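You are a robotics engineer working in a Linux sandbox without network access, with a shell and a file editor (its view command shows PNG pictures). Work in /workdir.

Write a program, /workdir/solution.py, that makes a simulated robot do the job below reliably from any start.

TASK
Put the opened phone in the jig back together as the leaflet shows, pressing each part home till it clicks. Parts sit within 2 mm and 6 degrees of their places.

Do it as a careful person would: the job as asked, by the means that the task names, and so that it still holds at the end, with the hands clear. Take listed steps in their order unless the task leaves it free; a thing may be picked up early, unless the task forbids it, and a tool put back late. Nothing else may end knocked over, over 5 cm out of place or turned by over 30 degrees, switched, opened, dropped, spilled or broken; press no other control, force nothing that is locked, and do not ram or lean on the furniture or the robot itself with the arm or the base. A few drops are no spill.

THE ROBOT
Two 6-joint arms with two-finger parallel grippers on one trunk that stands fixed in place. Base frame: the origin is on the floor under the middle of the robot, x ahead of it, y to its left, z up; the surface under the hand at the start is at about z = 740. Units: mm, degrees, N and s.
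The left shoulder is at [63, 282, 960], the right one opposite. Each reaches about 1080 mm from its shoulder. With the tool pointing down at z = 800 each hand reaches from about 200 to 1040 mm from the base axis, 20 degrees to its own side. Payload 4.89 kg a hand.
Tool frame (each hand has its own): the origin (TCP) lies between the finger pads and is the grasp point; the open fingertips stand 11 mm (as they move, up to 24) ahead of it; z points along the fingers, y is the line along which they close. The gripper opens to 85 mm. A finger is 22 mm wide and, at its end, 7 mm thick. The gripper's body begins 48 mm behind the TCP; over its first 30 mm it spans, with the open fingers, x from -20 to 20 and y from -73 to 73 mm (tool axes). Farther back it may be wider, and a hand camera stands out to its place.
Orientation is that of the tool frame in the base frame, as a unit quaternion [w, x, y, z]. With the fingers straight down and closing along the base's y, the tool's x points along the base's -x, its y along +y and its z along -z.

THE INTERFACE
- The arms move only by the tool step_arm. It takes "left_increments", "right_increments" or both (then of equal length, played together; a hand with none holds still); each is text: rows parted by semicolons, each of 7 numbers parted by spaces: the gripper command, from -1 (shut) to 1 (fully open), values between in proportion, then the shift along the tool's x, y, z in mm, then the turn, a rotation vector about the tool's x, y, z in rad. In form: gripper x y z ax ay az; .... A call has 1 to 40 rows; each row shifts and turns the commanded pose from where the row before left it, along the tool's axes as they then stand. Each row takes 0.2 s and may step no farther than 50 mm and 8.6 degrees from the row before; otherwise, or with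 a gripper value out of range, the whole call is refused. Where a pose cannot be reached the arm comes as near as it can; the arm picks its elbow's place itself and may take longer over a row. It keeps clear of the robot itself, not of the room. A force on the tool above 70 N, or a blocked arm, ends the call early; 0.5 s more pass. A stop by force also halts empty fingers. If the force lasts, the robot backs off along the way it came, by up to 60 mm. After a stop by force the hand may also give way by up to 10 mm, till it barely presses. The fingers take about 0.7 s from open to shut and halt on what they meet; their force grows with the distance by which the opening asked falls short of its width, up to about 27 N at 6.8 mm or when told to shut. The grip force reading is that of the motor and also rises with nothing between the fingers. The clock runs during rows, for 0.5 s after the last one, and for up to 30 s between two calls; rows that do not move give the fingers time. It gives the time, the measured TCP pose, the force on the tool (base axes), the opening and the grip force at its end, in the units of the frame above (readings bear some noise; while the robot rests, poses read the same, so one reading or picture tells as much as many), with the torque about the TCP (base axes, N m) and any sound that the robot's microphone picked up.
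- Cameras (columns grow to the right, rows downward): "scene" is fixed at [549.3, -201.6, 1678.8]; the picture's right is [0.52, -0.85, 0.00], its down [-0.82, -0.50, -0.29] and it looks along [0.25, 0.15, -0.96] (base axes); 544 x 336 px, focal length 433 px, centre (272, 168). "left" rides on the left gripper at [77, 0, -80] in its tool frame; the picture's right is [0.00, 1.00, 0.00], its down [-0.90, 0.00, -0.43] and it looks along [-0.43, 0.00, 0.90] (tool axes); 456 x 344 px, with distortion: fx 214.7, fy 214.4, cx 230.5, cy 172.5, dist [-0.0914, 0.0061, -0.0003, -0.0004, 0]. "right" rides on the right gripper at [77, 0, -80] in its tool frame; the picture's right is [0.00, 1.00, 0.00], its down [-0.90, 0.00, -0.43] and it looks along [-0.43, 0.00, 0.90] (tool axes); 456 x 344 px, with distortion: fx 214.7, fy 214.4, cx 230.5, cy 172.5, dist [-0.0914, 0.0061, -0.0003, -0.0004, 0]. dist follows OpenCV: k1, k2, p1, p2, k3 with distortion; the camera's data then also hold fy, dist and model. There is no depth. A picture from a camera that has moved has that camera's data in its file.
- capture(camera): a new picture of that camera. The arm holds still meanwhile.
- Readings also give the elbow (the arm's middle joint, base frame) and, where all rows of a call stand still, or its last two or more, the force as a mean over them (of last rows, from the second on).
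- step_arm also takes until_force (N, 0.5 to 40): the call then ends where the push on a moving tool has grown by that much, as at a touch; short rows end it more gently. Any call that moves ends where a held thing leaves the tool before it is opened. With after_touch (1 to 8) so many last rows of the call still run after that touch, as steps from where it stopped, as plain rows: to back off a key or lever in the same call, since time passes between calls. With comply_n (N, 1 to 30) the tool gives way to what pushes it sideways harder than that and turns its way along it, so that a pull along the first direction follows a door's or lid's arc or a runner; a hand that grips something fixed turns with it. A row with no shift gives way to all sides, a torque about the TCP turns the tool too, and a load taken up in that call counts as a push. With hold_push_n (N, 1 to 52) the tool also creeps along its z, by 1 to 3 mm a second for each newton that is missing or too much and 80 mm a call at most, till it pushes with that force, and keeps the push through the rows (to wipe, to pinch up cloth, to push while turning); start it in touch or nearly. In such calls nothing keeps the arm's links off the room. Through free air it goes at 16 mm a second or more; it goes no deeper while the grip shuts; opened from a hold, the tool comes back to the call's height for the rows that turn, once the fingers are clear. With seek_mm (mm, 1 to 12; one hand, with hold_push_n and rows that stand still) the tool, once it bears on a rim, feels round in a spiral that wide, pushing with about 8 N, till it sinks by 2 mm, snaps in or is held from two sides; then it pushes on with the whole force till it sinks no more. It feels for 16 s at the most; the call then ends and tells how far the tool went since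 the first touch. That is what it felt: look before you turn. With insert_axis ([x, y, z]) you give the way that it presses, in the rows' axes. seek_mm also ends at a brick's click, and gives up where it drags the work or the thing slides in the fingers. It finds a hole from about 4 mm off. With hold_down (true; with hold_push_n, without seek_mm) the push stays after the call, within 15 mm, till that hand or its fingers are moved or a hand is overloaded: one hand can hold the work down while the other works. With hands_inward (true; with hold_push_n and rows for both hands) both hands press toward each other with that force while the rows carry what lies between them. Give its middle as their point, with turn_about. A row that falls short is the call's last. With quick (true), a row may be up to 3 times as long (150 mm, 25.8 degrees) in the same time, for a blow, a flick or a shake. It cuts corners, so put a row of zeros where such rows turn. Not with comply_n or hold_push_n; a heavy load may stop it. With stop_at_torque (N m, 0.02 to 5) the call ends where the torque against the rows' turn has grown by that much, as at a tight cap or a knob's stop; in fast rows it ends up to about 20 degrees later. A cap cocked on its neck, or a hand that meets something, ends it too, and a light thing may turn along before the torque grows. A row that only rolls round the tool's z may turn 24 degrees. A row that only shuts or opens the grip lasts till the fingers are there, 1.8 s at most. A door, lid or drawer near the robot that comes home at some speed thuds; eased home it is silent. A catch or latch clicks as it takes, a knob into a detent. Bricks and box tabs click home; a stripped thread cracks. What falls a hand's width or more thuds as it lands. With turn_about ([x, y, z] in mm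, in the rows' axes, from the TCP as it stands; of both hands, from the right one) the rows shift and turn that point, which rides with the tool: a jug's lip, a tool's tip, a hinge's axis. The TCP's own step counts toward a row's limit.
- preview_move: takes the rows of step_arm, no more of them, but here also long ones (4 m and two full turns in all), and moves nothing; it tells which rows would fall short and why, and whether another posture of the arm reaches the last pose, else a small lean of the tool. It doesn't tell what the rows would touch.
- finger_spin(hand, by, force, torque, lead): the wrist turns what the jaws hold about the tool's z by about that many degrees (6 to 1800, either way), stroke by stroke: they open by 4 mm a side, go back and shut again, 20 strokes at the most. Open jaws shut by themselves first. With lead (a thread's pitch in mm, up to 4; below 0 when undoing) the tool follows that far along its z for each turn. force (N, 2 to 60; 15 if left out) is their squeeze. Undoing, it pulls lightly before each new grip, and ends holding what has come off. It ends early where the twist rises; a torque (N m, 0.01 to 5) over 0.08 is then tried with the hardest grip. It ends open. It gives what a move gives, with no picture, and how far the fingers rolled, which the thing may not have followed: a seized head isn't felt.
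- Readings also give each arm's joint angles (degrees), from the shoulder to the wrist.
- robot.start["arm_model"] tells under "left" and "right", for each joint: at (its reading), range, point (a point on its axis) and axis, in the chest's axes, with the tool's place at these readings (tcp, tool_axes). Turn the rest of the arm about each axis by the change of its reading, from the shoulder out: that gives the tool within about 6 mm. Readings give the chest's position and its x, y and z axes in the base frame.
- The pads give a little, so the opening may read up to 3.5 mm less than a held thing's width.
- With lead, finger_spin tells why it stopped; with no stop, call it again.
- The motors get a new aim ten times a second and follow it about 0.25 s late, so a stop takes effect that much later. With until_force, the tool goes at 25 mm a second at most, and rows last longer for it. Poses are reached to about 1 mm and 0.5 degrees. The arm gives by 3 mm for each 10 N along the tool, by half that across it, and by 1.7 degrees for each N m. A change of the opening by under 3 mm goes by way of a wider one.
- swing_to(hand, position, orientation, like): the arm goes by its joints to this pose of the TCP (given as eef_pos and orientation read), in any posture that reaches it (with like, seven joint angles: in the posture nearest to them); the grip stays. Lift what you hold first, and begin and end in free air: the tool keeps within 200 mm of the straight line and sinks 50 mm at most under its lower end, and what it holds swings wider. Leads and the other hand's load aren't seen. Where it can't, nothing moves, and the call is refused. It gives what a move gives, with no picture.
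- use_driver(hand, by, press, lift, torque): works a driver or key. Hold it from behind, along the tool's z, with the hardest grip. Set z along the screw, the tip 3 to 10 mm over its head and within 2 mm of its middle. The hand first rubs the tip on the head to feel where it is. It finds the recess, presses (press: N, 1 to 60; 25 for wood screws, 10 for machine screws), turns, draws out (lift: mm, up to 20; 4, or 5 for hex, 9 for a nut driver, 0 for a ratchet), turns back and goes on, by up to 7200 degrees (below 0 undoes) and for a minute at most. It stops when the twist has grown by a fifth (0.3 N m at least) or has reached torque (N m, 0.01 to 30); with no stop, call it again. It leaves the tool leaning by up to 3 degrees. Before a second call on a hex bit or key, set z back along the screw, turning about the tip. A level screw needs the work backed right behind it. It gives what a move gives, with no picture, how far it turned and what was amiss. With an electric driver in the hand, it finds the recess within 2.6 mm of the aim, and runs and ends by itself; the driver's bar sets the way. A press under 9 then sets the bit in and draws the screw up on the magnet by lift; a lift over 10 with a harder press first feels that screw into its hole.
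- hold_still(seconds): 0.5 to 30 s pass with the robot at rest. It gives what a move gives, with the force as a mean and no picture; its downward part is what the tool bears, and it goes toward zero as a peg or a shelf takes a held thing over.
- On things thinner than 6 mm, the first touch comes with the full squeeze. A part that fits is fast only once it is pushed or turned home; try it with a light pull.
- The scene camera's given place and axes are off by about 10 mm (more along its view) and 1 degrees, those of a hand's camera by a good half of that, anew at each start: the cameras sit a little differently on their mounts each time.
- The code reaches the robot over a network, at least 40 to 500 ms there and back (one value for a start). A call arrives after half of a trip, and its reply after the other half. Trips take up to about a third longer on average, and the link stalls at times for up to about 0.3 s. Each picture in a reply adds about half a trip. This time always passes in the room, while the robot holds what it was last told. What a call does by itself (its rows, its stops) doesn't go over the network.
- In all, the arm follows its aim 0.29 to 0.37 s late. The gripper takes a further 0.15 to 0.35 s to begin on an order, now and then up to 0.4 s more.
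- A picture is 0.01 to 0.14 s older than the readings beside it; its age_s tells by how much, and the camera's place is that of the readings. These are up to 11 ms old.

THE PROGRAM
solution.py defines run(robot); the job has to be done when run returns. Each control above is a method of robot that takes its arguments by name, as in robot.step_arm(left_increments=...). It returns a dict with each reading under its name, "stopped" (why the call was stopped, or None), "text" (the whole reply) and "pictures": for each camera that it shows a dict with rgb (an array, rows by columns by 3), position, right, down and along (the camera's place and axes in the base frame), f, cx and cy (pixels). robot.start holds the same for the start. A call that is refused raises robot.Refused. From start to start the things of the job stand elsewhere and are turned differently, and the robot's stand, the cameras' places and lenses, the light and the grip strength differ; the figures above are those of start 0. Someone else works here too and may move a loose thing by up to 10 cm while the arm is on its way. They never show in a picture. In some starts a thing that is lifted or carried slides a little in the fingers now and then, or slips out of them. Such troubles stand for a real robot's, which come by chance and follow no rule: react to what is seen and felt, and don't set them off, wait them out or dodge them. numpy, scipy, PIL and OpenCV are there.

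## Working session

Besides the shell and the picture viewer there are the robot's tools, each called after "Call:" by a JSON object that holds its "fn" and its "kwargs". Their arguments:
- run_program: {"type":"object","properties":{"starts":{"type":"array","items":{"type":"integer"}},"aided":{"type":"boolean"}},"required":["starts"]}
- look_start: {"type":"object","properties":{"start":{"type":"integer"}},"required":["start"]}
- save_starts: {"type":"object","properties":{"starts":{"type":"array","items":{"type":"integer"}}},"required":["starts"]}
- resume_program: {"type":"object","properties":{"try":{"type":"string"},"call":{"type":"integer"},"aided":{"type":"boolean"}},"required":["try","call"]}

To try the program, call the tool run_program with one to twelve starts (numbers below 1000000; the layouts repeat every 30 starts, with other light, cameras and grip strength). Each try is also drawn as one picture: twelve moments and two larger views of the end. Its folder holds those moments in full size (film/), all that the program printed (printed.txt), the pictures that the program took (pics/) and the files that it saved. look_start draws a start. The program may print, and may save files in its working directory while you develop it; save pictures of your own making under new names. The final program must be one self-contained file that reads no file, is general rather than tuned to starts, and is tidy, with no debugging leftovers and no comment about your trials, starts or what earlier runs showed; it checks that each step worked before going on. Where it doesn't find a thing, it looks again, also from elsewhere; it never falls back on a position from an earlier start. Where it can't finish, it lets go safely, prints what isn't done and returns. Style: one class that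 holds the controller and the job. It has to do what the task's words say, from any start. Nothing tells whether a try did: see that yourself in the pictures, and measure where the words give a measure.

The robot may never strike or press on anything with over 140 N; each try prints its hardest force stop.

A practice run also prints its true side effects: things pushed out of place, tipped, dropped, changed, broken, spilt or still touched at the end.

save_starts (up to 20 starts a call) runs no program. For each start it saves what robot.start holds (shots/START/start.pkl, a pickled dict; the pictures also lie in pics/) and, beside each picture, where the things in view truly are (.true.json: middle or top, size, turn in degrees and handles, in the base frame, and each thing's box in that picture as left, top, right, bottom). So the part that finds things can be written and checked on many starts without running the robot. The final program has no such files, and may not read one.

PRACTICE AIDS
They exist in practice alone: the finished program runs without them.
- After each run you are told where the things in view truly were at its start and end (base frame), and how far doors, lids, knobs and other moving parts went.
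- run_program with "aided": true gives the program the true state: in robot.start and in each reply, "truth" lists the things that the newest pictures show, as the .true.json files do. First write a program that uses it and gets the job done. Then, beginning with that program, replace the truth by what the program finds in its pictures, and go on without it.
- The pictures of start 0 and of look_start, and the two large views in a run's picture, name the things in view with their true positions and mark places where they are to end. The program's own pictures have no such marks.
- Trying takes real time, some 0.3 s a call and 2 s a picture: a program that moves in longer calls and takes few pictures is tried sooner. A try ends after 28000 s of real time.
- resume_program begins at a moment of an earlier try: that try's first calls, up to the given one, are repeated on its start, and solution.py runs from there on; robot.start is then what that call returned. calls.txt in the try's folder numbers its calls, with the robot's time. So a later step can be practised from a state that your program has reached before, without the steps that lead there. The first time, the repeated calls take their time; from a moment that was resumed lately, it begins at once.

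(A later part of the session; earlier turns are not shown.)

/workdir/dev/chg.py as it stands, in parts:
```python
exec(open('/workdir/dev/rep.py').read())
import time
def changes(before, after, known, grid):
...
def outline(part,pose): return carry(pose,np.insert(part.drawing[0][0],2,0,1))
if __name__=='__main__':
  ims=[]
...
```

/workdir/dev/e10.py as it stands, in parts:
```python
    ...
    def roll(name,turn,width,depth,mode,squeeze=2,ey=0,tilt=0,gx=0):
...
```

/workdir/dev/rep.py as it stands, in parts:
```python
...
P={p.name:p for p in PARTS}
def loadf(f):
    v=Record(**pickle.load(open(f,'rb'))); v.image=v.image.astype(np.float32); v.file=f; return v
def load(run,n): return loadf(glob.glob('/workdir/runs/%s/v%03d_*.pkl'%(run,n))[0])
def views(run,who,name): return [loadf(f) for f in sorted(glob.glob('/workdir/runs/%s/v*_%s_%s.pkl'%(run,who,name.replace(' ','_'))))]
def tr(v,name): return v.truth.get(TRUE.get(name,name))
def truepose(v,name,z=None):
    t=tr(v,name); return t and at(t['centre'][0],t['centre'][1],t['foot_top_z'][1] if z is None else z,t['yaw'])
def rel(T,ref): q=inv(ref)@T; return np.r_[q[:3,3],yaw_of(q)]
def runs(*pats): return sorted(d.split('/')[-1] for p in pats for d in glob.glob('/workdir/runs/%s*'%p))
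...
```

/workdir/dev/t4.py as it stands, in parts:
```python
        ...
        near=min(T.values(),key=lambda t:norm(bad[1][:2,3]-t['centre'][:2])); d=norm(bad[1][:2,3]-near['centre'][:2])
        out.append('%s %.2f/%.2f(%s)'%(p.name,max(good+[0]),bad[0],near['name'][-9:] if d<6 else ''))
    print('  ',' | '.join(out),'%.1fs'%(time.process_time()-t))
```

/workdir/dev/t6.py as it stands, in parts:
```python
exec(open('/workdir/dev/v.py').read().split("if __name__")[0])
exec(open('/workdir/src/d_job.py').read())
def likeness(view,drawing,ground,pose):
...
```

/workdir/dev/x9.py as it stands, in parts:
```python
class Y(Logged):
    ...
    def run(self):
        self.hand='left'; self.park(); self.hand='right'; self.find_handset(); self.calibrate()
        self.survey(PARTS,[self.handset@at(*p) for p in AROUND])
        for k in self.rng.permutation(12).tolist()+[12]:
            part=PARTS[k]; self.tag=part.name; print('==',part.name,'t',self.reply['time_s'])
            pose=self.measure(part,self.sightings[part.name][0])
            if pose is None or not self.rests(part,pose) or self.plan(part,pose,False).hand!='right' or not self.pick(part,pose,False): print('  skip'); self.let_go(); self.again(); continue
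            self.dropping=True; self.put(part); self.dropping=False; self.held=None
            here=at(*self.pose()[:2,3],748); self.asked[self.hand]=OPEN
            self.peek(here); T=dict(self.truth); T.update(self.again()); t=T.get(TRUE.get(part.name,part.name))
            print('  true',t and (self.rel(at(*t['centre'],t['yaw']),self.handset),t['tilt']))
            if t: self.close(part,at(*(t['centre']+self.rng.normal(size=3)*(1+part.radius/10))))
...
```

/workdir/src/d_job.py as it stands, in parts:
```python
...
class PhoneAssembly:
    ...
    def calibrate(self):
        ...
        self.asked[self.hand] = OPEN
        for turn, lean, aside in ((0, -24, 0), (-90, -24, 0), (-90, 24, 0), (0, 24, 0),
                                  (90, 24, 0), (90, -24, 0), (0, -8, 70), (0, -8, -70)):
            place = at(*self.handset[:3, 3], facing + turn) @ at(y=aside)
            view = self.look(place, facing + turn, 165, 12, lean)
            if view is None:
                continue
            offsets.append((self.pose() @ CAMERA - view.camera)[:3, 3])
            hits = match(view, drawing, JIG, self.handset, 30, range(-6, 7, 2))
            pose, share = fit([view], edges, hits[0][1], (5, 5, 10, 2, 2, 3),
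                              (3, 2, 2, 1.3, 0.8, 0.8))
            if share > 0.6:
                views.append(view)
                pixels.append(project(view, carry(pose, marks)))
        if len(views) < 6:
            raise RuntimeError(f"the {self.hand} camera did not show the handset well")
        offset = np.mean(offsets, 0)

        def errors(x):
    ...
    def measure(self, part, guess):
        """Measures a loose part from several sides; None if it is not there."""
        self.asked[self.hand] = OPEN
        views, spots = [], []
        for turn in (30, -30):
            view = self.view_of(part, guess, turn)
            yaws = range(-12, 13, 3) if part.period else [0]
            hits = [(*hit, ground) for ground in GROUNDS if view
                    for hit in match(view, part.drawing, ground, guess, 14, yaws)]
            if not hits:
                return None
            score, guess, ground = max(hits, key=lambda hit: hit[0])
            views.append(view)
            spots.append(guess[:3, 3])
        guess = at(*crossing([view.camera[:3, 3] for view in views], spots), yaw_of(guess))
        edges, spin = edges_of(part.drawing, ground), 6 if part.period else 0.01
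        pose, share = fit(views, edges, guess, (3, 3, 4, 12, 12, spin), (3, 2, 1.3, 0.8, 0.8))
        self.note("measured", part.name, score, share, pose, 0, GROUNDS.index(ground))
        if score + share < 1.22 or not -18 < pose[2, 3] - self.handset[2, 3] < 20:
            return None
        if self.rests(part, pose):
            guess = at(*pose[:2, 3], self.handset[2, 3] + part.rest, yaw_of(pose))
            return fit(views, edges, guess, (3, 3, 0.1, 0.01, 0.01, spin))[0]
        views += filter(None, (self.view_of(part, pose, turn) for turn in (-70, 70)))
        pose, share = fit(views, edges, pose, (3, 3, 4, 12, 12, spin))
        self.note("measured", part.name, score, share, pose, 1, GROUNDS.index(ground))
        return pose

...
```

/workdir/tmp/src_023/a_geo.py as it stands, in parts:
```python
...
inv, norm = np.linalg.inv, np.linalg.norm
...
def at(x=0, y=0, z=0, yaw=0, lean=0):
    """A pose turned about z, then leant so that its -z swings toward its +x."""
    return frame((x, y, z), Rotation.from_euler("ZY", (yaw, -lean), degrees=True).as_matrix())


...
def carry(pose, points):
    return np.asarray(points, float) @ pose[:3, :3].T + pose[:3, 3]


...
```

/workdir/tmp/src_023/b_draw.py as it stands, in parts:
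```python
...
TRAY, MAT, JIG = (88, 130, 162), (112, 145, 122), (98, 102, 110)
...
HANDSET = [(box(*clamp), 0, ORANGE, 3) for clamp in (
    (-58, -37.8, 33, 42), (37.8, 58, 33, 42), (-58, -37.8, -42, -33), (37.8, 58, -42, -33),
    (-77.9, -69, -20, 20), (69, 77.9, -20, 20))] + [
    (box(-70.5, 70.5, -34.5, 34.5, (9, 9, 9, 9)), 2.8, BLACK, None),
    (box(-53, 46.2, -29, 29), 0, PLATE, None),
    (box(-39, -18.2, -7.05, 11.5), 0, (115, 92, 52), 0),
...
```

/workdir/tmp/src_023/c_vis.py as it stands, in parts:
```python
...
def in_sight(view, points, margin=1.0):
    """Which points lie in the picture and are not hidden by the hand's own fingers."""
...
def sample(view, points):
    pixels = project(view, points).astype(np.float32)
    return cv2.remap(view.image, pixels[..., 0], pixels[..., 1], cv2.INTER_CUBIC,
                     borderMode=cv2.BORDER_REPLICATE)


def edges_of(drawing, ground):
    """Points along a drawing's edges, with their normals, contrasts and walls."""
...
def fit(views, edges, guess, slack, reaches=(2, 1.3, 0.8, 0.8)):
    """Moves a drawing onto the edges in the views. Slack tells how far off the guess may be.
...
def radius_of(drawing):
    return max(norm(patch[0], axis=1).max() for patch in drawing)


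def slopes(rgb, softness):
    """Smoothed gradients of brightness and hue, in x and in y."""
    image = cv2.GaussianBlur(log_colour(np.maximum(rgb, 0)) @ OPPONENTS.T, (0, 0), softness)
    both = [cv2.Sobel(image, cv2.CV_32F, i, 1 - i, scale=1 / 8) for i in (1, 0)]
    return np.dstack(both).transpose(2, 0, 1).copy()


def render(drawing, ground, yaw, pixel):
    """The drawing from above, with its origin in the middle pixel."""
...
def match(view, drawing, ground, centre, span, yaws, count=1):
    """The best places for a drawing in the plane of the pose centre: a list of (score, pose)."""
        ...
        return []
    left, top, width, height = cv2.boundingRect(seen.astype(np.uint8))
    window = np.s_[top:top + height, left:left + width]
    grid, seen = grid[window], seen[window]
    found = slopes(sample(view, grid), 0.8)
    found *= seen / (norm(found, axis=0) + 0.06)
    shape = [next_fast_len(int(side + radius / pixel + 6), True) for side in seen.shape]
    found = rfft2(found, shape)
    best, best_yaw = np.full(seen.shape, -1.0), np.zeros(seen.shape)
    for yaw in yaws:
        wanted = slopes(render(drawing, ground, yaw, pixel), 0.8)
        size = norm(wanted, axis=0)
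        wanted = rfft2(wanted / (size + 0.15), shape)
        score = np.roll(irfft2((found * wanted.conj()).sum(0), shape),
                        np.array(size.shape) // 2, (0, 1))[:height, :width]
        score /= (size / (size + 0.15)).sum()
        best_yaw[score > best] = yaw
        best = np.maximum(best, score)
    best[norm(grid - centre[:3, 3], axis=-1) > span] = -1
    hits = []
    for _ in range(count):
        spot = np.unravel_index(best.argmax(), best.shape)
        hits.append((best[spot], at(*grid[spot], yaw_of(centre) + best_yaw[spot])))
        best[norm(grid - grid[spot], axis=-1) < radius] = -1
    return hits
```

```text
truly, at the start (base frame, mm): earpiece middle [623.0, 22.0, 755.0], turned -38.0 degrees; green port board middle [902.0, -229.0, 755.0], turned -56.0 degrees; blue main board middle [512.0, -14.0, 754.0], turned 52.0 degrees; large shield can middle [547.0, -84.0, 753.0], turned -38.0 degrees; small shield can middle [583.0, -33.0, 753.0], turned -38.0 degrees; large camera middle [612.0, 108.0, 755.0], turned -38.0 degrees; sim card middle [972.0, -186.0, 753.0], turned -56.0 degrees; grey camera cover middle [567.0, 60.0, 752.0], turned -38.0 degrees; black loudspeaker middle [869.0, -180.0, 753.0], turned -56.0 degrees; orange-tipped battery middle [817.0, -250.0, 756.0], turned 124.0 degrees; teal back cover middle [789.0, 52.0, 758.0], turned -46.0 degrees; blue parts rest middle [569.0, 16.0, 746.0], turned -38.0 degrees; open handset middle [742.0, -49.0, 754.0], turned -45.0 degrees; blue parts rest middle [887.0, -203.0, 746.0], turned -56.0 degrees; blue parts rest middle [789.0, 52.0, 749.0], turned -46.0 degrees; phone leaflet middle [911.0, 218.0, 873.0], turned -49.0 degrees
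truly, at the end (base frame, mm): small camera middle [682.0, 38.0, 742.0], turned -4.0 degrees; coin motor middle [930.0, -128.0, 747.0], turned 128.0 degrees; green port board middle [822.0, -142.0, 742.0], turned -51.0 degrees; blue main board middle [619.0, -114.0, 741.0], turned -33.0 degrees; large shield can middle [547.0, -84.0, 753.0], turned -38.0 degrees; small shield can middle [590.0, -34.0, 752.0], turned -54.0 degrees; large camera middle [621.0, 99.0, 747.0], turned -36.0 degrees; sim card middle [855.0, -119.0, 740.0], turned -35.0 degrees; grey camera cover middle [639.0, 20.0, 751.0], turned -50.0 degrees; black loudspeaker middle [812.0, -118.0, 742.0], turned 136.0 degrees; orange-tipped battery middle [789.0, -177.0, 746.0], turned 57.0 degrees; teal back cover middle [763.0, -5.0, 755.0], turned -45.0 degrees; blue parts rest middle [789.0, 52.0, 749.0], turned -46.0 degrees; open handset middle [742.0, -50.0, 754.0], turned -45.0 degrees; phone leaflet middle [911.0, 218.0, 873.0], turned -49.0 degrees; blue parts rest middle [887.0, -203.0, 746.0], turned -56.0 degrees







































































































































































































































































































































































































































































































































































































































































































































































































































































































































































































































































































































































































































































































































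
























































































































































































































































































































































































































































































































































































































































































































































































































































































































































































































































































































































































































































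end

start 12: the program ran to its end; ended at 893 s after 566 calls; force stops 0; side effects: none; picture: runs/025_start12/film.png
truly, at the start (base frame, mm): earpiece middle [608.0, 86.0, 755.0], turned -25.0 degrees; green port board middle [924.0, -213.0, 755.0], turned -50.0 degrees; blue main board middle [507.0, 27.0, 754.0], turned 65.0 degrees; large shield can middle [556.0, -33.0, 753.0], turned -25.0 degrees; small shield can middle [581.0, 24.0, 753.0], turned -25.0 degrees; large camera middle [578.0, 169.0, 755.0], turned -25.0 degrees; sim card middle [988.0, -161.0, 753.0], turned -50.0 degrees; grey camera cover middle [545.0, 112.0, 752.0], turned -25.0 degrees; black loudspeaker middle [886.0, -167.0, 753.0], turned -50.0 degrees; orange-tipped battery middle [842.0, -243.0, 756.0], turned 130.0 degrees; teal back cover middle [804.0, 93.0, 758.0], turned -44.0 degrees; blue parts rest middle [804.0, 93.0, 749.0], turned -44.0 degrees; phone leaflet middle [980.0, 157.0, 873.0], turned -45.0 degrees; open handset middle [742.0, -49.0, 754.0], turned -45.0 degrees; blue parts rest middle [556.0, 69.0, 746.0], turned -25.0 degrees
truly, at the end (base frame, mm): earpiece middle [660.0, 34.0, 742.0], turned -36.0 degrees; small camera middle [680.0, 57.0, 742.0], turned 24.0 degrees; coin motor middle [818.0, -85.0, 752.0], turned 14.0 degrees; green port board middle [877.0, -177.0, 755.0], turned -50.0 degrees; blue main board middle [673.0, -21.0, 759.0], turned -12.0 degrees; large shield can middle [668.0, -27.0, 760.0], turned -40.0 degrees; small shield can middle [615.0, 7.0, 741.0], turned -31.0 degrees; large camera middle [607.0, 129.0, 747.0], turned -10.0 degrees; sim card middle [894.0, -123.0, 745.0], turned -48.0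 degrees; grey camera cover middle [626.0, 50.0, 745.0], turned -34.0 degrees; black loudspeaker middle [865.0, -149.0, 747.0], turned -39.0 degrees; orange-tipped battery middle [824.0, -210.0, 753.0], turned 97.0 degrees; teal back cover middle [766.0, 6.0, 751.0], turned -38.0 degrees; blue parts rest middle [804.0, 93.0, 749.0], turned -44.0 degrees; open handset middle [742.0, -50.0, 754.0], turned -45.0 degrees; phone leaflet middle [980.0, 157.0, 873.0], turned -45.0 degrees

























































































































































































































































































































































































































































































































































































































































































































































































































































































































































































































































































































































































































































































































































































































































































































































































































































































































































































































































































































































































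






































































































































































































































































































































































































































































































































































































end

start 17: the program ran to its end; ended at 804 s after 519 calls; force stops 0; side effects: none; picture: runs/025_start17/film.png
truly, at the start (base frame, mm): earpiece middle [710.0, 131.0, 755.0], turned -62.0 degrees; green port board middle [879.0, -220.0, 755.0], turned -36.0 degrees; blue main board middle [594.0, 144.0, 754.0], turned 28.0 degrees; large shield can middle [597.0, 66.0, 753.0], turned -62.0 degrees; small shield can middle [651.0, 97.0, 753.0], turned -62.0 degrees; large camera middle [735.0, 215.0, 755.0], turned -62.0 degrees; sim card middle [930.0, -156.0, 753.0], turned -36.0 degrees; grey camera cover middle [674.0, 189.0, 752.0], turned -62.0 degrees; black loudspeaker middle [831.0, -185.0, 753.0], turned -36.0 degrees; orange-tipped battery middle [806.0, -269.0, 756.0], turned 144.0 degrees; teal back cover middle [914.0, 1.0, 758.0], turned -42.0 degrees; blue parts rest middle [657.0, 149.0, 746.0], turned -62.0 degrees; open handset middle [742.0, -50.0, 754.0], turned -45.0 degrees
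truly, at the end (base frame, mm): earpiece middle [704.0, 27.0, 752.0], turned 78.0 degrees; coin motor middle [797.0, -75.0, 756.0], turned -124.0 degrees; green port board middle [817.0, -114.0, 744.0], turned -34.0 degrees; blue main board middle [691.0, 20.0, 754.0], turned -14.0 degrees; large shield can middle [605.0, 62.0, 753.0], turned -64.0 degrees; small shield can middle [664.0, 48.0, 746.0], turned -101.0 degrees; large camera middle [735.0, 215.0, 755.0], turned -62.0 degrees; sim card middle [886.0, -132.0, 750.0], turned -37.0 degrees; grey camera cover middle [703.0, 91.0, 745.0], turned -40.0 degrees; black loudspeaker middle [815.0, -135.0, 745.0], turned 131.0 degrees; orange-tipped battery middle [794.0, -225.0, 753.0], turned -177.0 degrees; teal back cover middle [914.0, 1.0, 758.0], turned -42.0 degrees; blue parts rest middle [856.0, -201.0, 746.0], turned -36.0 degrees; charger board middle [967.0, -313.0, 757.0], turned -45.0 degrees; red contact strip middle [1045.0, -270.0, 753.0], turned 45.0 degrees; black parts rest middle [1039.0, -276.0, 746.0], turned -45.0 degrees

































































































































































































































































































































































































































































































































































































































































































































































































































































































































































































































































































































































































































































































































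






























































































































































































































































































































































































































































































































































































































































































































































































































































































































































































































































































































































































































































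end
```

```bash
cd /workdir && grep -v '^\s*$' runs/025_start7/printed.txt | tail -8 | cut -c1-200; ls runs/025_start7 | grep pkl | tr '\n' ' '; python3 - <<'E'
exec(open('/workdir/dev/rep.py').read())
E=edges_of(HANDSET,JIG)
for run in ['025_start7','022_start7']+runs('023')+runs('025_start1'):
    o=[]
    for v in views(run,'calibrate','start')[:8]:
        hits=match(v,HANDSET,JIG,v.handset,30,range(-6,7,2)); pose,share=fit([v],E,hits[0][1],(5,5,10,2,2,3),(3,2,2,1.3,.8,.8)); o.append('%.2f/%.2f'%(hits[0][0],share))
    print(run,*o,rel(v.handset,at(742.67,-49.71,753,-45)).round(1))
E
```

```text
                                                                                            ~~~~~^^
  File "solution.py", line 969, in run
    self.hand='left'; self.park(); self.hand='right'; self.find_handset(); self.calibrate()
                                                                           ~~~~~~~~~~~~~~^^
  File "solution.py", line 569, in calibrate
    raise RuntimeError(f"the {self.hand} camera did not show the handset well")
RuntimeError: the right camera did not show the handset well
end
v001_find_handset_start.pkl v002_calibrate_start.pkl v003_calibrate_start.pkl v004_calibrate_start.pkl v005_calibrate_start.pkl v006_calibrate_start.pkl v007_calibrate_start.pkl v008_calibrate_start.pkl v009_calibrate_start.pkl 025_start7 0.40/0.51 0.35/0.51 0.63/0.95 0.66/0.98 0.64/0.99 0.35/0.45 0.42/0.98 0.54/0.96 [-0.9 -9.1  0.  -0. ]
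022_start7 0.38/0.47 0.34/0.55 0.64/0.95 0.67/0.99 0.64/1.00 0.33/0.97 0.41/0.99 0.53/0.99 [ -2.7 -11.2   0.   -0. ]
023_start13 0.73/0.98 0.74/0.98 0.70/0.97 0.76/0.98 0.70/0.98 0.75/0.93 0.70/0.99 0.74/0.96 [-1.3 -0.5  0.  -0. ]
023_start14 0.74/0.99 0.66/0.96 0.59/1.00 0.69/0.97 0.60/0.99 0.68/0.99 0.73/0.97 0.76/0.97 [ -3.8 -11.5   0.   -0. ]
023_start15 0.63/0.98 0.61/0.96 0.66/0.98 0.71/0.97 0.61/0.97 0.60/0.89 0.65/0.96 0.63/0.96 [-3.7  1.6  0.  -0. ]
023_start16 0.71/0.99 0.68/0.92 0.67/0.98 0.66/0.96 0.68/0.99 0.71/0.93 0.72/0.97 0.69/0.96 [-0.8 -0.3  0.  -0. ]
023_start18 0.78/0.99 0.72/0.99 0.68/0.97 0.69/0.95 0.69/0.93 0.74/0.92 0.72/0.98 0.75/0.98 [ 1.4  6.2  0.  -0. ]
023_start19 0.74/0.98 0.74/0.96 0.73/0.97 0.74/0.98 0.63/0.96 0.71/0.92 0.71/0.98 0.74/0.98 [-7.2  1.9  0.  -0. ]
023_start20 0.52/0.95 0.52/0.98 0.48/0.94 0.52/0.97 0.47/0.99 0.51/0.88 0.58/0.99 0.47/0.96 [-3.  -2.5  0.  -0. ]
023_start21 0.74/0.98 0.70/0.99 0.69/0.99 0.75/0.98 0.72/0.94 0.74/0.99 0.73/0.98 0.71/0.98 [ 2.8 -4.9  0.  -0. ]
023_start22 0.62/0.99 0.61/0.99 0.59/0.96 0.68/0.97 0.59/0.98 0.63/0.93 0.62/0.99 0.61/0.98 [-1.4 -4.9  0.  -0. ]
023_start23 0.75/0.99 0.74/0.97 0.68/0.95 0.70/0.98 0.65/0.95 0.71/0.96 0.73/0.98 0.69/0.96 [-4.   5.8  0.  -0. ]
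023_start24 0.29/0.99 0.26/0.98 0.48/0.97 0.54/0.98 0.45/0.96 0.28/0.92 0.31/0.97 0.36/0.98 [-3.7  5.9  0.  -0. ]
023_start25 0.76/0.97 0.72/0.95 0.70/0.98 0.73/0.96 0.66/0.98 0.71/0.94 0.74/0.97 0.72/0.95 [-3.3 -2.6  0.  -0. ]
025_start10 0.76/0.95 0.71/0.98 0.69/0.96 0.75/0.97 0.64/0.96 0.72/0.89 0.71/1.00 0.75/0.98 [-3.4 -2.7  0.  -0. ]
025_start11 0.59/1.00 0.58/1.00 0.50/0.94 0.60/0.99 0.54/0.99 0.62/0.96 0.64/0.99 0.52/0.99 [ 4.1 -8.9  0.  -0. ]
025_start12 0.66/0.99 0.65/1.00 0.74/0.98 0.76/0.99 0.73/0.97 0.64/0.99 0.69/1.00 0.68/0.98 [ 0.6  1.5  0.  -0. ]
025_start17 0.66/0.98 0.63/0.96 0.61/0.97 0.57/0.96 0.62/0.97 0.66/0.99 0.63/0.99 0.68/0.96 [ 3.1 -0.5  0.  -0. ]
```

```bash
cd /workdir && python3 dev/v.py 025_start7 0,456,0,344,1,3 1 2 3 4 7 8 023_start24:1 023_start24:2 023_start24:3; python3 - <<'E'
exec(open('/workdir/dev/rep.py').read())
for run in ['025_start7']+runs('023','022','025_start1'):
    v=load(run,1); hits=match(v,HANDSET,JIG,at(640,0,753),330,range(-180,180,5),2); print(run,'%.2f %.2f'%(hits[0][0],hits[1][0]),end=' | ')
E
```

```text
025_start7 0.69 0.14 | 022_start10 0.73 0.15 | 022_start11 0.70 0.15 | 022_start12 0.73 0.17 | 022_start6 0.73 0.16 | 022_start7 0.70 0.15 | 022_start9 0.72 0.18 | 023_start13 0.74 0.17 | 023_start14 0.73 0.16 | 023_start15 0.71 0.17 | 023_start16 0.74 0.16 | 023_start18 0.73 0.17 | 023_start19 0.73 0.17 | 023_start20 0.70 0.16 | 023_start21 0.70 0.17 | 023_start22 0.69 0.14 | 023_start23 0.72 0.17 | 023_start24 0.64 0.15 | 023_start25 0.73 0.20 | 025_start10 0.73 0.15 | 025_start11 0.70 0.15 | 025_start12 0.73 0.17 | 025_start17 0.70 0.18 | 
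```

View /workdir/tmp/a.png

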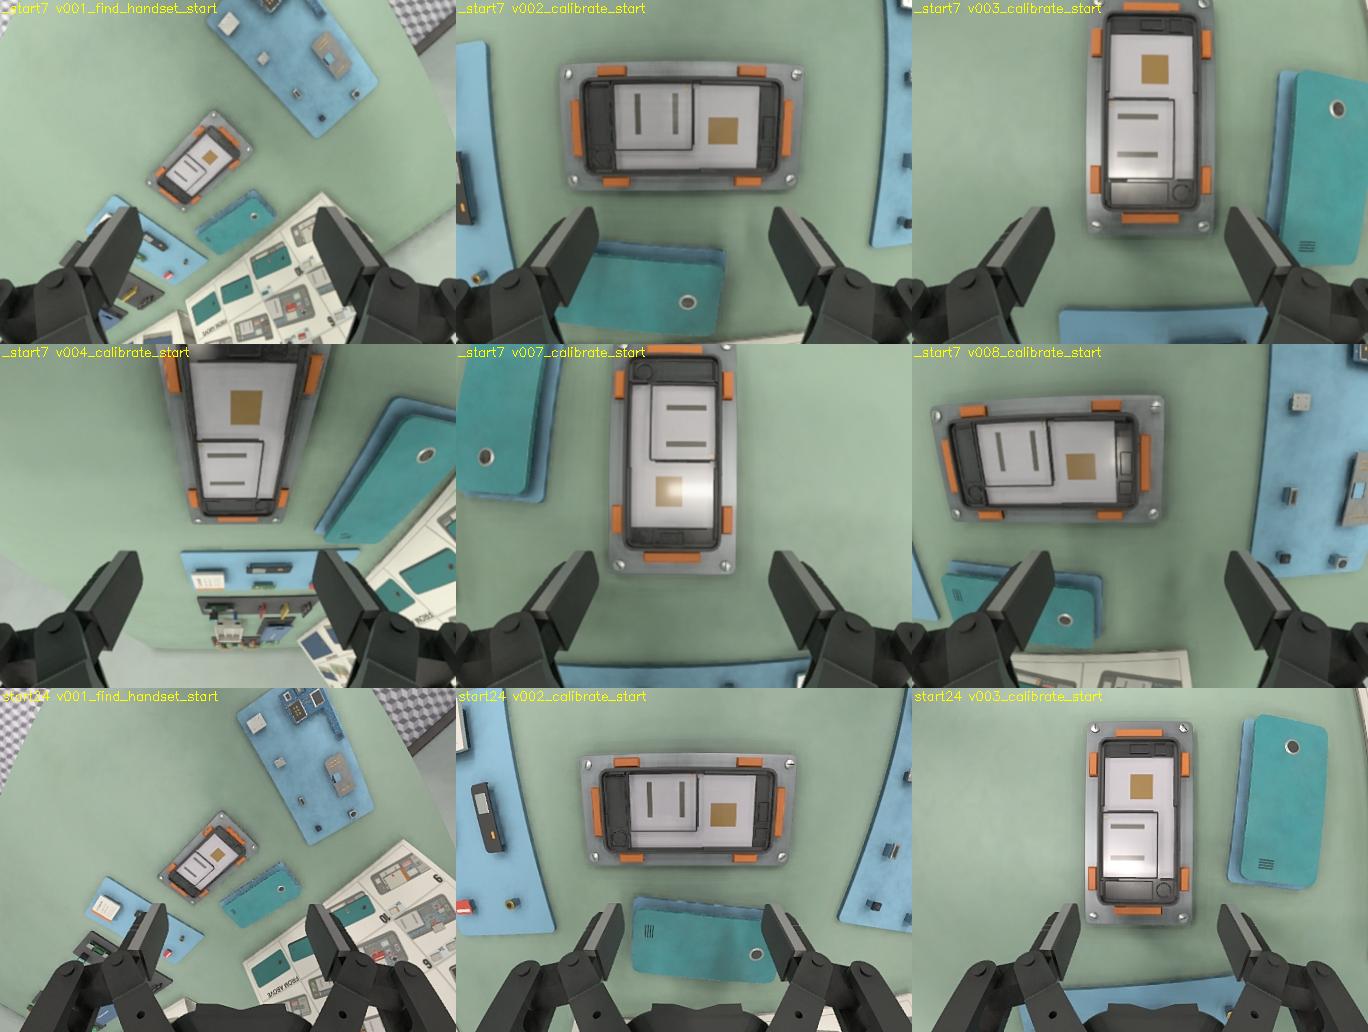

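```bash
cd /workdir && python3 - <<'E'
exec(open('/workdir/dev/rep.py').read())
E=edges_of(HANDSET,JIG)
for run in ['025_start7','023_start24','023_start20','025_start11']:
    o=[]
    for v in views(run,'calibrate','start')[:8]:
        s,g=max((hit for z in range(-24,25,6) for hit in match(v,HANDSET,JIG,at(z=z)@v.handset,35,range(-6,7,2))),key=lambda h:h[0])
        pose,share=fit([v],E,g,(5,5,10,2,2,3),(3,2,2,1.3,.8,.8)); o.append('%.2f/%.2f z%.0f'%(s,share,pose[2,3]-753))
    print(run,*o)
E
grep -h "^calibrated" runs/02[2345]*/printed.txt | tr -s ' ' | cut -c12-130 | sort -t'[' -k2 | awk 'NR%3==0'
```

```text
025_start7 0.77/0.98 z11 0.74/0.99 z12 0.63/0.95 z3 0.71/0.98 z3 0.64/0.99 z3 0.72/0.97 z13 0.71/0.98 z10 0.70/0.96 z9
023_start24 0.75/0.99 z-13 0.70/0.98 z-15 0.71/0.97 z-8 0.72/0.98 z-8 0.68/0.96 z-7 0.71/0.92 z-14 0.72/0.97 z-14 0.74/0.98 z-12
023_start20 0.73/0.95 z-8 0.73/0.98 z-8 0.71/0.94 z-7 0.75/0.97 z-8 0.67/0.99 z-8 0.70/0.88 z-7 0.74/0.99 z-7 0.75/0.96 z-9
025_start11 0.76/1.00 z-7 0.74/1.00 z-6 0.68/0.98 z-7 0.76/0.99 z-6 0.74/0.99 z-6 0.76/0.96 z-6 0.74/0.99 z-6 0.75/0.99 z-8
right [ 0.61 6.36 12.48] [-0.25 0.59 -0.13] sd 0.16 6 [-0.35 1.01 0.19] handset [-0.03 0.25 0.22 -0.07] t 34.4
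right [ 2.43 1.84 -4.94] [-0.03 0.35 -0.39] sd 0.18 8 [-0.37 -1. 0.1 ] handset [-0.21 -0.08 0.15 -0.07] t 32.2
left [ 3.92 -1.52 -6.06] [-0.69 0.65 -0.63] sd 0.20 8 [ 0.23 -0.48 0.69] handset [ 0.16 0.06 0.09 -0.01] t 1070.8
right [ 4.28 2.09 -5.93] [-0.34 0.97 0.28] sd 0.25 8 [-0.95 0.52 0.35] handset [-0.25 0.24 0.09 0. ] t 34.2
right [-0.53 4.46 -5.35] [ 0.26 -0.12 0.51] sd 0.18 8 [0.75 0.05 0.14] handset [-0.33 -0.26 0.14 -0.11] t 37.2
right [-0.76 -1.75 -7.56] [-0.25 0.48 -0.1 ] sd 0.17 8 [0.43 0.99 0.19] handset [-0.19 -0.16 0.06 -0.04] t 33.9
right [-1.5 -2.08 -0.56] [ 0.22 -0.36 0.39] sd 0.16 8 [-0.91 0.66 0.15] handset [-0.08 0.07 0.35 -0.02] t 33.0
right [-2.32 5.4 2.38] [ 0.49 0.18 -0.25] sd 0.20 8 [ 0.79 -0.22 0.16] handset [-0.41 0.02 0.31 -0.09] t 33.5
right [-2.72 -4.09 -5.19] [-0.06 0.41 -0.55] sd 0.18 8 [ 0.84 -0.76 0.1 ] handset [-0.59 -0.15 0.15 0.03] t 34.4
right [-4.16 0.28 -5.21] [0.04 0.17 0.43] sd 0.18 8 [0.95 0.35 0.24] handset [-0.11 -0.2 0.27 -0.07] t 36.0
right [-5.11 2.35 6.71] [-0.02 -0.2 0.93] sd 0.16 8 [-1.11 -0.47 0.15] handset [-0.2 -0.04 0.26 -0.23] t 34.5
right [-6.61 3.94 -7.17] [0.1 0.86 0.38] sd 0.19 8 [-0.07 1.03 0.15] handset [-0.14 -0.43 0.09 -0.05] t 39.9
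left [3.11 0.39 3.93] [ 0.27 -0.05 -0.1 ] sd 0.17 8 [-0.31 -0.39 0.54] handset [-0.07 -0.19 0.13 -0.08] t 168.0
right [4.39 1.68 0.02] [ 0.2 -0.58 0.39] sd 0.20 8 [-0.23 -0.95 0.16] handset [-0.55 0.08 0.36 0.08] t 31.5
```

```bash
cd /workdir && python3 - <<'E'
s=open('src/d_job.py').read()
a='''            hits = match(view, drawing, JIG, self.handset, 30, range(-6, 7, 2))
            pose, share = fit([view], edges, hits[0][1], (5, 5, 10, 2, 2, 3),
'''
b='''            hits = [hit for z in range(-24, 25, 6) for hit in
                    match(view, drawing, JIG, at(z=z) @ self.handset, 40, range(-6, 7, 2))]
            pose, share = fit([view], edges, best(hits)[1], (5, 5, 10, 2, 2, 3),
'''
assert a in s; s=s.replace(a,b)
a="score, guess, ground = max(hits, key=lambda hit: hit[0])"; assert a in s; s=s.replace(a,"score, guess, ground = best(hits)")
open('src/d_job.py','w').write(s)
s=open('src/c_vis.py').read()
s=s.replace('''    best, best_yaw = np.full''','''    scores, best_yaw = np.full''').replace("best_yaw[score > best] = yaw","best_yaw[score > scores] = yaw").replace("best = np.maximum(best, score)","scores = np.maximum(scores, score)").replace("    best[norm(","    scores[norm(").replace("best.argmax(), best.shape","scores.argmax(), scores.shape").replace("(best[spot],","(scores[spot],")
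s=s.rstrip()+'''


def best(hits):
    return max(hits, key=lambda hit: hit[0])


'''
open('src/c_vis.py','w').write(s)
E
cat > dev/cases.py <<'E'
exec(open('/workdir/dev/rep.py').read())
def cases(pat='025'):
    for run in runs(pat):
        fs=sorted(glob.glob('/workdir/runs/%s/v*.pkl'%run)); ref=[f for f in fs if '_survey_start' in f]
        order=[]
        for f in fs:
            n=re.search(r'_again_(.*)\.pkl',f)
            if n and n[1] not in order: order.append(n[1])
        for n in order:
            again=[f for f in fs if f.endswith('_again_%s.pkl'%n)]; close=[f for f in fs if f.endswith('_close_%s.pkl'%n)]
            first=[f for f in fs if f.endswith('_view_of_%s.pkl'%n)]
            if len(close)>=4: yield Record(run=run,name=n.replace('_',' '),ref=ref,again=again,close=close,first=first)
            ref=again
def truth(c):
    for f in c.close:
        t=tr(loadf(f),c.name)
        if t: return t
E
cat > dev/t7.py <<'E'
exec(open('/workdir/dev/chg.py').read().split("if __name__")[0]); exec(open('/workdir/dev/cases.py').read())
from multiprocessing import Pool
def one(c):
    p=P[c.name]; ref=[loadf(f) for f in c.ref]; new=[loadf(f) for f in c.again]; H=ref[0].handset; t=truth(c)
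    T0=[truepose(loadf(f),c.name) for f in c.first if tr(loadf(f),c.name)]
    if not t or not T0: return None
    V=[];G=[]
    for z in range(-11,8,3):
        grid=carry(H,np.stack(np.meshgrid(np.arange(-320,320,1.5),np.arange(-200,180,1.5),[z]),-1)[:,:,0])
        V.append(cv2.GaussianBlur(sum(changes(a,b,[outline(p,T0[0])],grid) for a,b in zip(ref,new)),(0,0),p.radius/3)); G.append(grid)
    V=np.array(V);G=np.array(G); out=[]
    for i in range(3):
        s=np.unravel_index(V.argmax(),V.shape); out.append((V[s],G[s])); V[norm(G-G[s],axis=-1)<1.5*p.radius+5]=0
    return c.run,c.name,t,out,norm(T0[0][:2,3]-t['centre'][:2])
if __name__=='__main__':
    with Pool(8) as pool: R=[r for r in pool.map(one,list(cases())) if r]
    pickle.dump(R,open('tmp/peaks.pkl','wb')); print(R[5][2])
    for name in P:
        print('%-12s'%name,' '.join('[t%d %.1f/%.1f d%.0f z%+.0f%s]'%(t['tilt'],o[0][0],o[1][0],norm(o[0][1][:2]-t['centre'][:2]),o[0][1][2]-t['centre'][2],' home' if m<P[name].radius*1.5 else '') for r,n,t,o,m in R if n==name))
E
nproc; OMP_NUM_THREADS=1 python3 dev/t7.py
```

```text
2
{'name': 'blue main board', 'centre': [684.0, -15.0, 762.0], 'size': [95.0, 56.0, 3.0], 'yaw': -18.0, 'tilt': 16, 'foot_top_z': [745.0, 778.0]}
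small camera [t0 2.4/1.0 d2 z-1] [t0 2.9/2.1 d1 z+0] [t0 2.3/1.4 d4 z+0] [t0 2.0/1.0 d1 z+0] [t0 0.9/0.9 d133 z+2 home] [t0 2.9/1.7 d0 z-2] [t0 1.9/1.0 d0 z+0] [t0 2.9/1.4 d1 z+0] [t0 2.9/1.7 d2 z-2]
earpiece     [t0 1.5/0.8 d3 z+0] [t0 2.7/1.3 d2 z+0] [t0 1.4/0.5 d3 z-4] [t0 2.5/1.0 d1 z-2] [t0 1.4/0.7 d3 z-3] [t90 2.6/1.2 d2 z-1] [t0 2.1/0.9 d2 z+0]
port board   [t0 0.5/0.3 d9 z-5 home] [t0 1.5/0.3 d6 z+0] [t0 2.1/0.4 d4 z-10] [t0 1.4/0.4 d11 z-12] [t0 1.8/0.4 d3 z+0] [t0 0.8/0.2 d11 z-13 home] [t0 1.6/0.4 d5 z+0] [t0 1.4/0.4 d8 z-6] [t0 2.0/0.4 d6 z-5]
coin motor   [t0 2.9/2.0 d2 z+0] [t180 2.5/1.3 d4 z+1] [t180 2.9/1.9 d2 z-1] [t0 3.0/2.2 d0 z-2] [t90 2.6/1.6 d1 z-3] [t180 3.0/1.9 d0 z+0] [t0 3.0/1.9 d1 z+0]
main board   [t16 1.1/0.2 d15 z-20] [t0 1.2/0.2 d114 z+1] [t18 1.1/0.3 d17 z-17] [t13 1.6/0.7 d26 z-12] [t4 1.3/0.3 d19 z-20] [t7 0.6/0.1 d3 z-11 home] [t3 1.5/0.2 d16 z-15] [t6 0.9/0.2 d17 z-10 home] [t6 1.1/0.1 d15 z-2]
small can    [t8 0.8/0.7 d7 z-13] [t48 0.7/0.6 d173 z-4 home] [t0 1.0/0.9 d176 z+1] [t13 2.4/0.9 d1 z-1] [t180 2.0/0.8 d5 z+1] [t180 2.3/0.9 d2 z+1] [t0 0.9/0.8 d2 z+1] [t90 2.7/1.3 d2 z-3] [t60 1.2/0.6 d6 z-4]
large can    [t8 1.1/0.3 d8 z-10] [t14 1.1/0.7 d8 z-9] [t12 1.0/0.5 d12 z-8 home] [t0 0.8/0.4 d2 z+1] [t40 0.5/0.4 d479 z+5 home] [t0 0.8/0.4 d3 z+1] [t0 0.8/0.5 d3 z+1]
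large camera [t0 2.9/1.6 d0 z-2] [t0 2.4/0.9 d4 z+1] [t0 2.9/1.7 d1 z-2] [t13 1.2/1.1 d2 z-4] [t0 2.8/1.2 d1 z+0] [t0 2.8/1.2 d1 z+0] [t90 2.5/1.1 d2 z-4] [t180 1.6/0.7 d1 z-1]
sim card     [t0 2.6/1.3 d4 z-3] [t0 2.5/1.0 d1 z+2] [t0 2.6/1.2 d2 z-3] [t22 2.7/1.0 d1 z-5] [t12 2.5/1.4 d0 z-4] [t0 2.7/0.8 d2 z-2] [t0 2.5/1.3 d2 z-3] [t18 2.6/1.2 d1 z-2] [t0 2.5/0.9 d1 z-3]
camera cover [t16 0.8/0.2 d11 z-9 home] [t24 1.8/0.5 d19 z-9] [t9 2.1/0.4 d8 z-3] [t9 2.0/0.4 d4 z-2] [t0 1.8/0.2 d7 z-16] [t0 1.7/0.4 d6 z+0] [t17 1.8/0.3 d3 z-5] [t12 2.3/0.4 d1 z-3] [t24 2.2/0.8 d7 z-10]
loudspeaker  [t162 1.4/0.3 d11 z-2 home] [t180 1.4/0.3 d8 z+0] [t0 2.0/0.4 d6 z-5 home] [t166 1.8/0.5 d16 z-3] [t6 1.9/0.4 d4 z-1] [t0 1.7/0.3 d7 z+0] [t0 1.8/0.4 d3 z+0] [t48 2.0/0.4 d9 z-5] [t22 0.8/0.2 d22 z-8 home]
battery      [t0 2.1/0.4 d8 z-15] [t7 0.9/0.2 d1 z-4] [t11 0.7/0.2 d15 z-11 home] [t12 0.8/0.2 d11 z-11 home] [t14 0.6/0.4 d25 z-10 home] [t0 0.8/0.3 d6 z-6] [t0 2.5/0.4 d9 z-15] [t0 2.7/0.4 d7 z-15] [t0 0.5/0.3 d28 z-14 home]
back cover   [t22 2.0/0.7 d3 z-13 home] [t10 2.1/0.6 d18 z-13 home] [t15 2.1/0.5 d10 z-9 home] [t20 2.1/0.4 d5 z-12 home] [t21 0.9/0.3 d38 z-14 home] [t4 0.8/0.1 d37 z-17 home] [t1 1.8/0.3 d12 z-19 home] [t18 2.2/0.3 d8 z-13 home]
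```

```bash
cd /workdir && cat > dev/seek.py <<'E'
exec(open('/workdir/dev/cases.py').read())
from scipy.fft import fft2, ifft2
import time
TILTS=[at(yaw=d)@at(lean=t)@at(yaw=-d) for t,n in ((0,1),(13,6),(26,12),(40,12)) for d in np.arange(n)*360/n]
def ridges(rgb,floor):
    x,y=np.split(slopes(rgb,0.8),2)
    doubled=((x+1j*y)**2).sum(0)
    return (doubled/(np.sqrt(abs(doubled))+floor)**2).astype(np.complex64)
def seek(views,drawings,centre,span,floor=0.02):
    radius=radius_of(drawings[0]); pixel=max(0.65,radius/14)
    steps=np.arange(-(span+radius)//pixel-3,(span+radius)//pixel+4)*pixel
    flat=np.stack(np.meshgrid(steps,steps,[0]),-1)[:,:,0]; shape=[next_fast_len(len(steps))]*2
    yaws=np.arange(0,360,8.0); W=[]
    for d in drawings:
        for yaw in yaws:
            w=ridges(render(d,(255,0,255) ,yaw,pixel),0.05); pad=np.zeros(shape,np.complex64); pad[:w.shape[0],:w.shape[1]]=w/abs(w).sum()
            W.append(fft2(np.roll(pad,(-(w.shape[0]//2),-(w.shape[1]//2)),(0,1))).conj())
    W=np.array(W); inside=norm(flat,axis=-1)<span
    soft=[Record(**dict(vars(v),image=cv2.GaussianBlur(v.image,(0,0),max(0.01,0.45*pixel*v.lens[0]/norm(v.camera[:3,3]-centre[:3,3])-0.4)))) for v in views]
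    hits=[[] for d in drawings]
    for tilt in TILTS:
        if radius*np.sqrt(1-tilt[2,2]**2)>32: continue
        for z in np.arange(-13,13,2.5*pixel):
            plane=centre@tilt@at(z=z); grid=carry(plane,flat)
            seen=[in_sight(v,grid,3) for v in views]
            found=sum(ridges(sample(v,grid),floor)*s for v,s in zip(soft,seen))/np.maximum(sum(seen),2).astype(np.float32)
            sc=ifft2(fft2(found,shape)*W).real[:,:len(steps),:len(steps)][:,inside].reshape(len(drawings),len(yaws),-1)
            for k in range(len(drawings)):
                i,j=np.unravel_index(sc[k].argmax(),sc[k].shape); hits[k].append((sc[k,i,j],plane@at(*flat[inside][j],yaws[i])))
    return [sorted(h,key=lambda h:-h[0])[:12] for h in hits]
def back_of(d): return [(o[::-1]*(1,-1),h,c,w) for k,(o,h,c,w) in enumerate(d) if k==0 or c is None]
def tilt_of(T): return np.degrees(np.arccos(min(1,T[2,2])))
def one(c):
    t=truth(c)
    if not t: return None
    p=P[c.name]; vs=[loadf(f) for f in c.close]; rng=np.random.default_rng(1)
    centre=at(*(t['centre'][:2]+rng.normal(size=2)*(2+p.radius/8)),750)
    t0=time.time(); H=seek(vs[:4],[p.drawing,back_of(p.drawing)],centre,10+0.4*p.radius)
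    return c,t,H,time.time()-t0
if __name__=='__main__':
    from multiprocessing import Pool
    C=list(cases()); C=C[:int(sys.argv[1])] if len(sys.argv)>1 else C
    with Pool(2) as pool: R=[r for r in pool.map(one,C,1) if r]
    pickle.dump(R,open('tmp/seek.pkl','wb'))
    for name in P:
        print('%-12s'%name,' '.join('[t%d/%.0f %.2f/%.2f d%.0f]'%(t['tilt'],tilt_of(H[t['tilt']>90][0][1]),H[0][0][0],H[1][0][0],norm(H[t['tilt']>90][0][1][:3,3]-t['centre'])) for c,t,H,dt in R if c.name==name))
    print(np.mean([r[3] for r in R]),np.max([r[3] for r in R]))
E
OMP_NUM_THREADS=1 timeout 570 python3 dev/seek.py 24
```

```text
small camera [t0/26 0.56/0.57 d2] [t0/13 0.67/0.71 d1]
earpiece     [t0/40 0.60/0.55 d1]
port board   [t0/0 0.69/0.69 d3] [t0/0 0.53/0.49 d2]
coin motor   [t0/0 0.81/0.80 d2] [t180/13 0.74/0.80 d1]
main board   [t16/13 0.42/0.34 d26] [t0/0 0.54/0.31 d4]
small can    [t8/13 0.49/0.56 d17] [t48/40 0.42/0.47 d1]
large can    [t8/13 0.53/0.56 d3]
large camera [t0/0 0.74/0.70 d1] [t0/0 0.71/0.66 d1]
sim card     [t0/13 0.79/0.72 d2] [t0/13 0.78/0.72 d1]
camera cover [t16/26 0.65/0.64 d5] [t24/26 0.55/0.55 d3]
loudspeaker  [t162/26 0.53/0.59 d1] [t180/0 0.60/0.70 d1]
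battery      [t0/0 0.65/0.64 d2] [t7/13 0.68/0.65 d4]
back cover   [t22/13 0.59/0.59 d5] [t10/13 0.55/0.56 d7]
6.867082953453064 15.919915199279785
```

```bash
cd /workdir && (OMP_NUM_THREADS=1 timeout 575 python3 dev/seek.py > tmp/seek.txt; cat tmp/seek.txt)
```

```text
small camera [t0/26 0.56/0.57 d2] [t0/13 0.67/0.71 d1] [t0/13 0.70/0.75 d1] [t0/13 0.68/0.71 d1] [t0/13 0.69/0.73 d1] [t0/13 0.67/0.71 d1] [t0/13 0.65/0.67 d1] [t0/13 0.69/0.72 d1] [t0/13 0.73/0.77 d1]
earpiece     [t0/40 0.60/0.55 d1] [t0/13 0.50/0.45 d2] [t0/26 0.63/0.59 d1] [t0/0 0.71/0.68 d1] [t0/26 0.52/0.46 d1] [t90/40 0.39/0.40 d1] [t0/13 0.54/0.48 d2]
port board   [t0/0 0.69/0.69 d3] [t0/0 0.53/0.49 d2] [t0/0 0.66/0.67 d1] [t0/0 0.60/0.59 d2] [t0/0 0.62/0.59 d2] [t0/0 0.72/0.68 d1] [t0/0 0.55/0.52 d2] [t0/13 0.59/0.56 d2] [t0/0 0.71/0.70 d1]
coin motor   [t0/0 0.81/0.80 d2] [t180/13 0.74/0.80 d1] [t180/0 0.67/0.76 d1] [t0/0 0.81/0.82 d1] [t90/40 0.52/0.57 d3] [t180/0 0.69/0.79 d0] [t0/0 0.79/0.78 d0]
main board   [t16/13 0.42/0.34 d26] [t0/0 0.54/0.31 d4] [t18/13 0.40/0.37 d3] [t13/13 0.45/0.30 d7] [t4/13 0.43/0.38 d7] [t7/13 0.48/0.28 d5] [t3/0 0.42/0.51 d3] [t6/13 0.45/0.30 d6] [t6/13 0.45/0.27 d9]
small can    [t8/13 0.49/0.56 d17] [t48/40 0.42/0.47 d1] [t0/13 0.46/0.50 d1] [t13/13 0.53/0.55 d1] [t180/13 0.36/0.41 d1] [t180/0 0.34/0.40 d1] [t0/0 0.52/0.53 d1] [t90/40 0.24/0.27 d14] [t60/40 0.30/0.35 d16]
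large can    [t8/13 0.53/0.56 d3] [t14/13 0.58/0.62 d1] [t12/13 0.61/0.65 d0] [t0/13 0.46/0.49 d1] [t40/40 0.48/0.52 d1] [t0/0 0.48/0.51 d1] [t0/0 0.50/0.52 d1]
large camera [t0/0 0.74/0.70 d1] [t0/0 0.71/0.66 d1] [t0/0 0.72/0.66 d2] [t13/26 0.51/0.47 d2] [t0/0 0.61/0.51 d2] [t0/0 0.63/0.54 d2] [t90/40 0.28/0.33 d12] [t180/13 0.46/0.59 d2]
sim card     [t0/13 0.79/0.72 d2] [t0/13 0.78/0.72 d1] [t0/0 0.80/0.70 d2] [t22/26 0.81/0.75 d1] [t12/13 0.79/0.71 d1] [t0/0 0.76/0.68 d1] [t0/0 0.80/0.73 d2] [t18/26 0.78/0.71 d1] [t0/13 0.81/0.75 d2]
camera cover [t16/26 0.65/0.64 d5] [t24/26 0.55/0.55 d3] [t9/13 0.52/0.52 d2] [t9/0 0.54/0.54 d1] [t0/13 0.42/0.41 d2] [t0/0 0.51/0.50 d1] [t17/13 0.49/0.48 d3] [t12/13 0.52/0.52 d2] [t24/26 0.65/0.65 d1]
loudspeaker  [t162/26 0.53/0.59 d1] [t180/0 0.60/0.70 d1] [t0/0 0.67/0.61 d1] [t166/0 0.47/0.53 d4] [t6/0 0.68/0.63 d1] [t0/13 0.61/0.56 d1] [t0/0 0.72/0.66 d1] [t48/40 0.42/0.46 d1] [t22/0 0.71/0.67 d2]
battery      [t0/0 0.65/0.64 d2] [t7/13 0.68/0.65 d4] [t11/13 0.69/0.67 d3] [t12/13 0.67/0.65 d2] [t14/13 0.73/0.72 d2] [t0/0 0.69/0.66 d1] [t0/13 0.68/0.65 d4] [t0/13 0.66/0.65 d4] [t0/0 0.74/0.73 d2]
back cover   [t22/13 0.59/0.59 d5] [t10/13 0.55/0.56 d7] [t15/13 0.59/0.60 d5] [t20/13 0.51/0.52 d6] [t21/13 0.55/0.56 d9] [t4/0 0.62/0.64 d10] [t1/0 0.53/0.54 d12] [t18/13 0.59/0.59 d5]
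5.911644708125963 16.987426042556763
```

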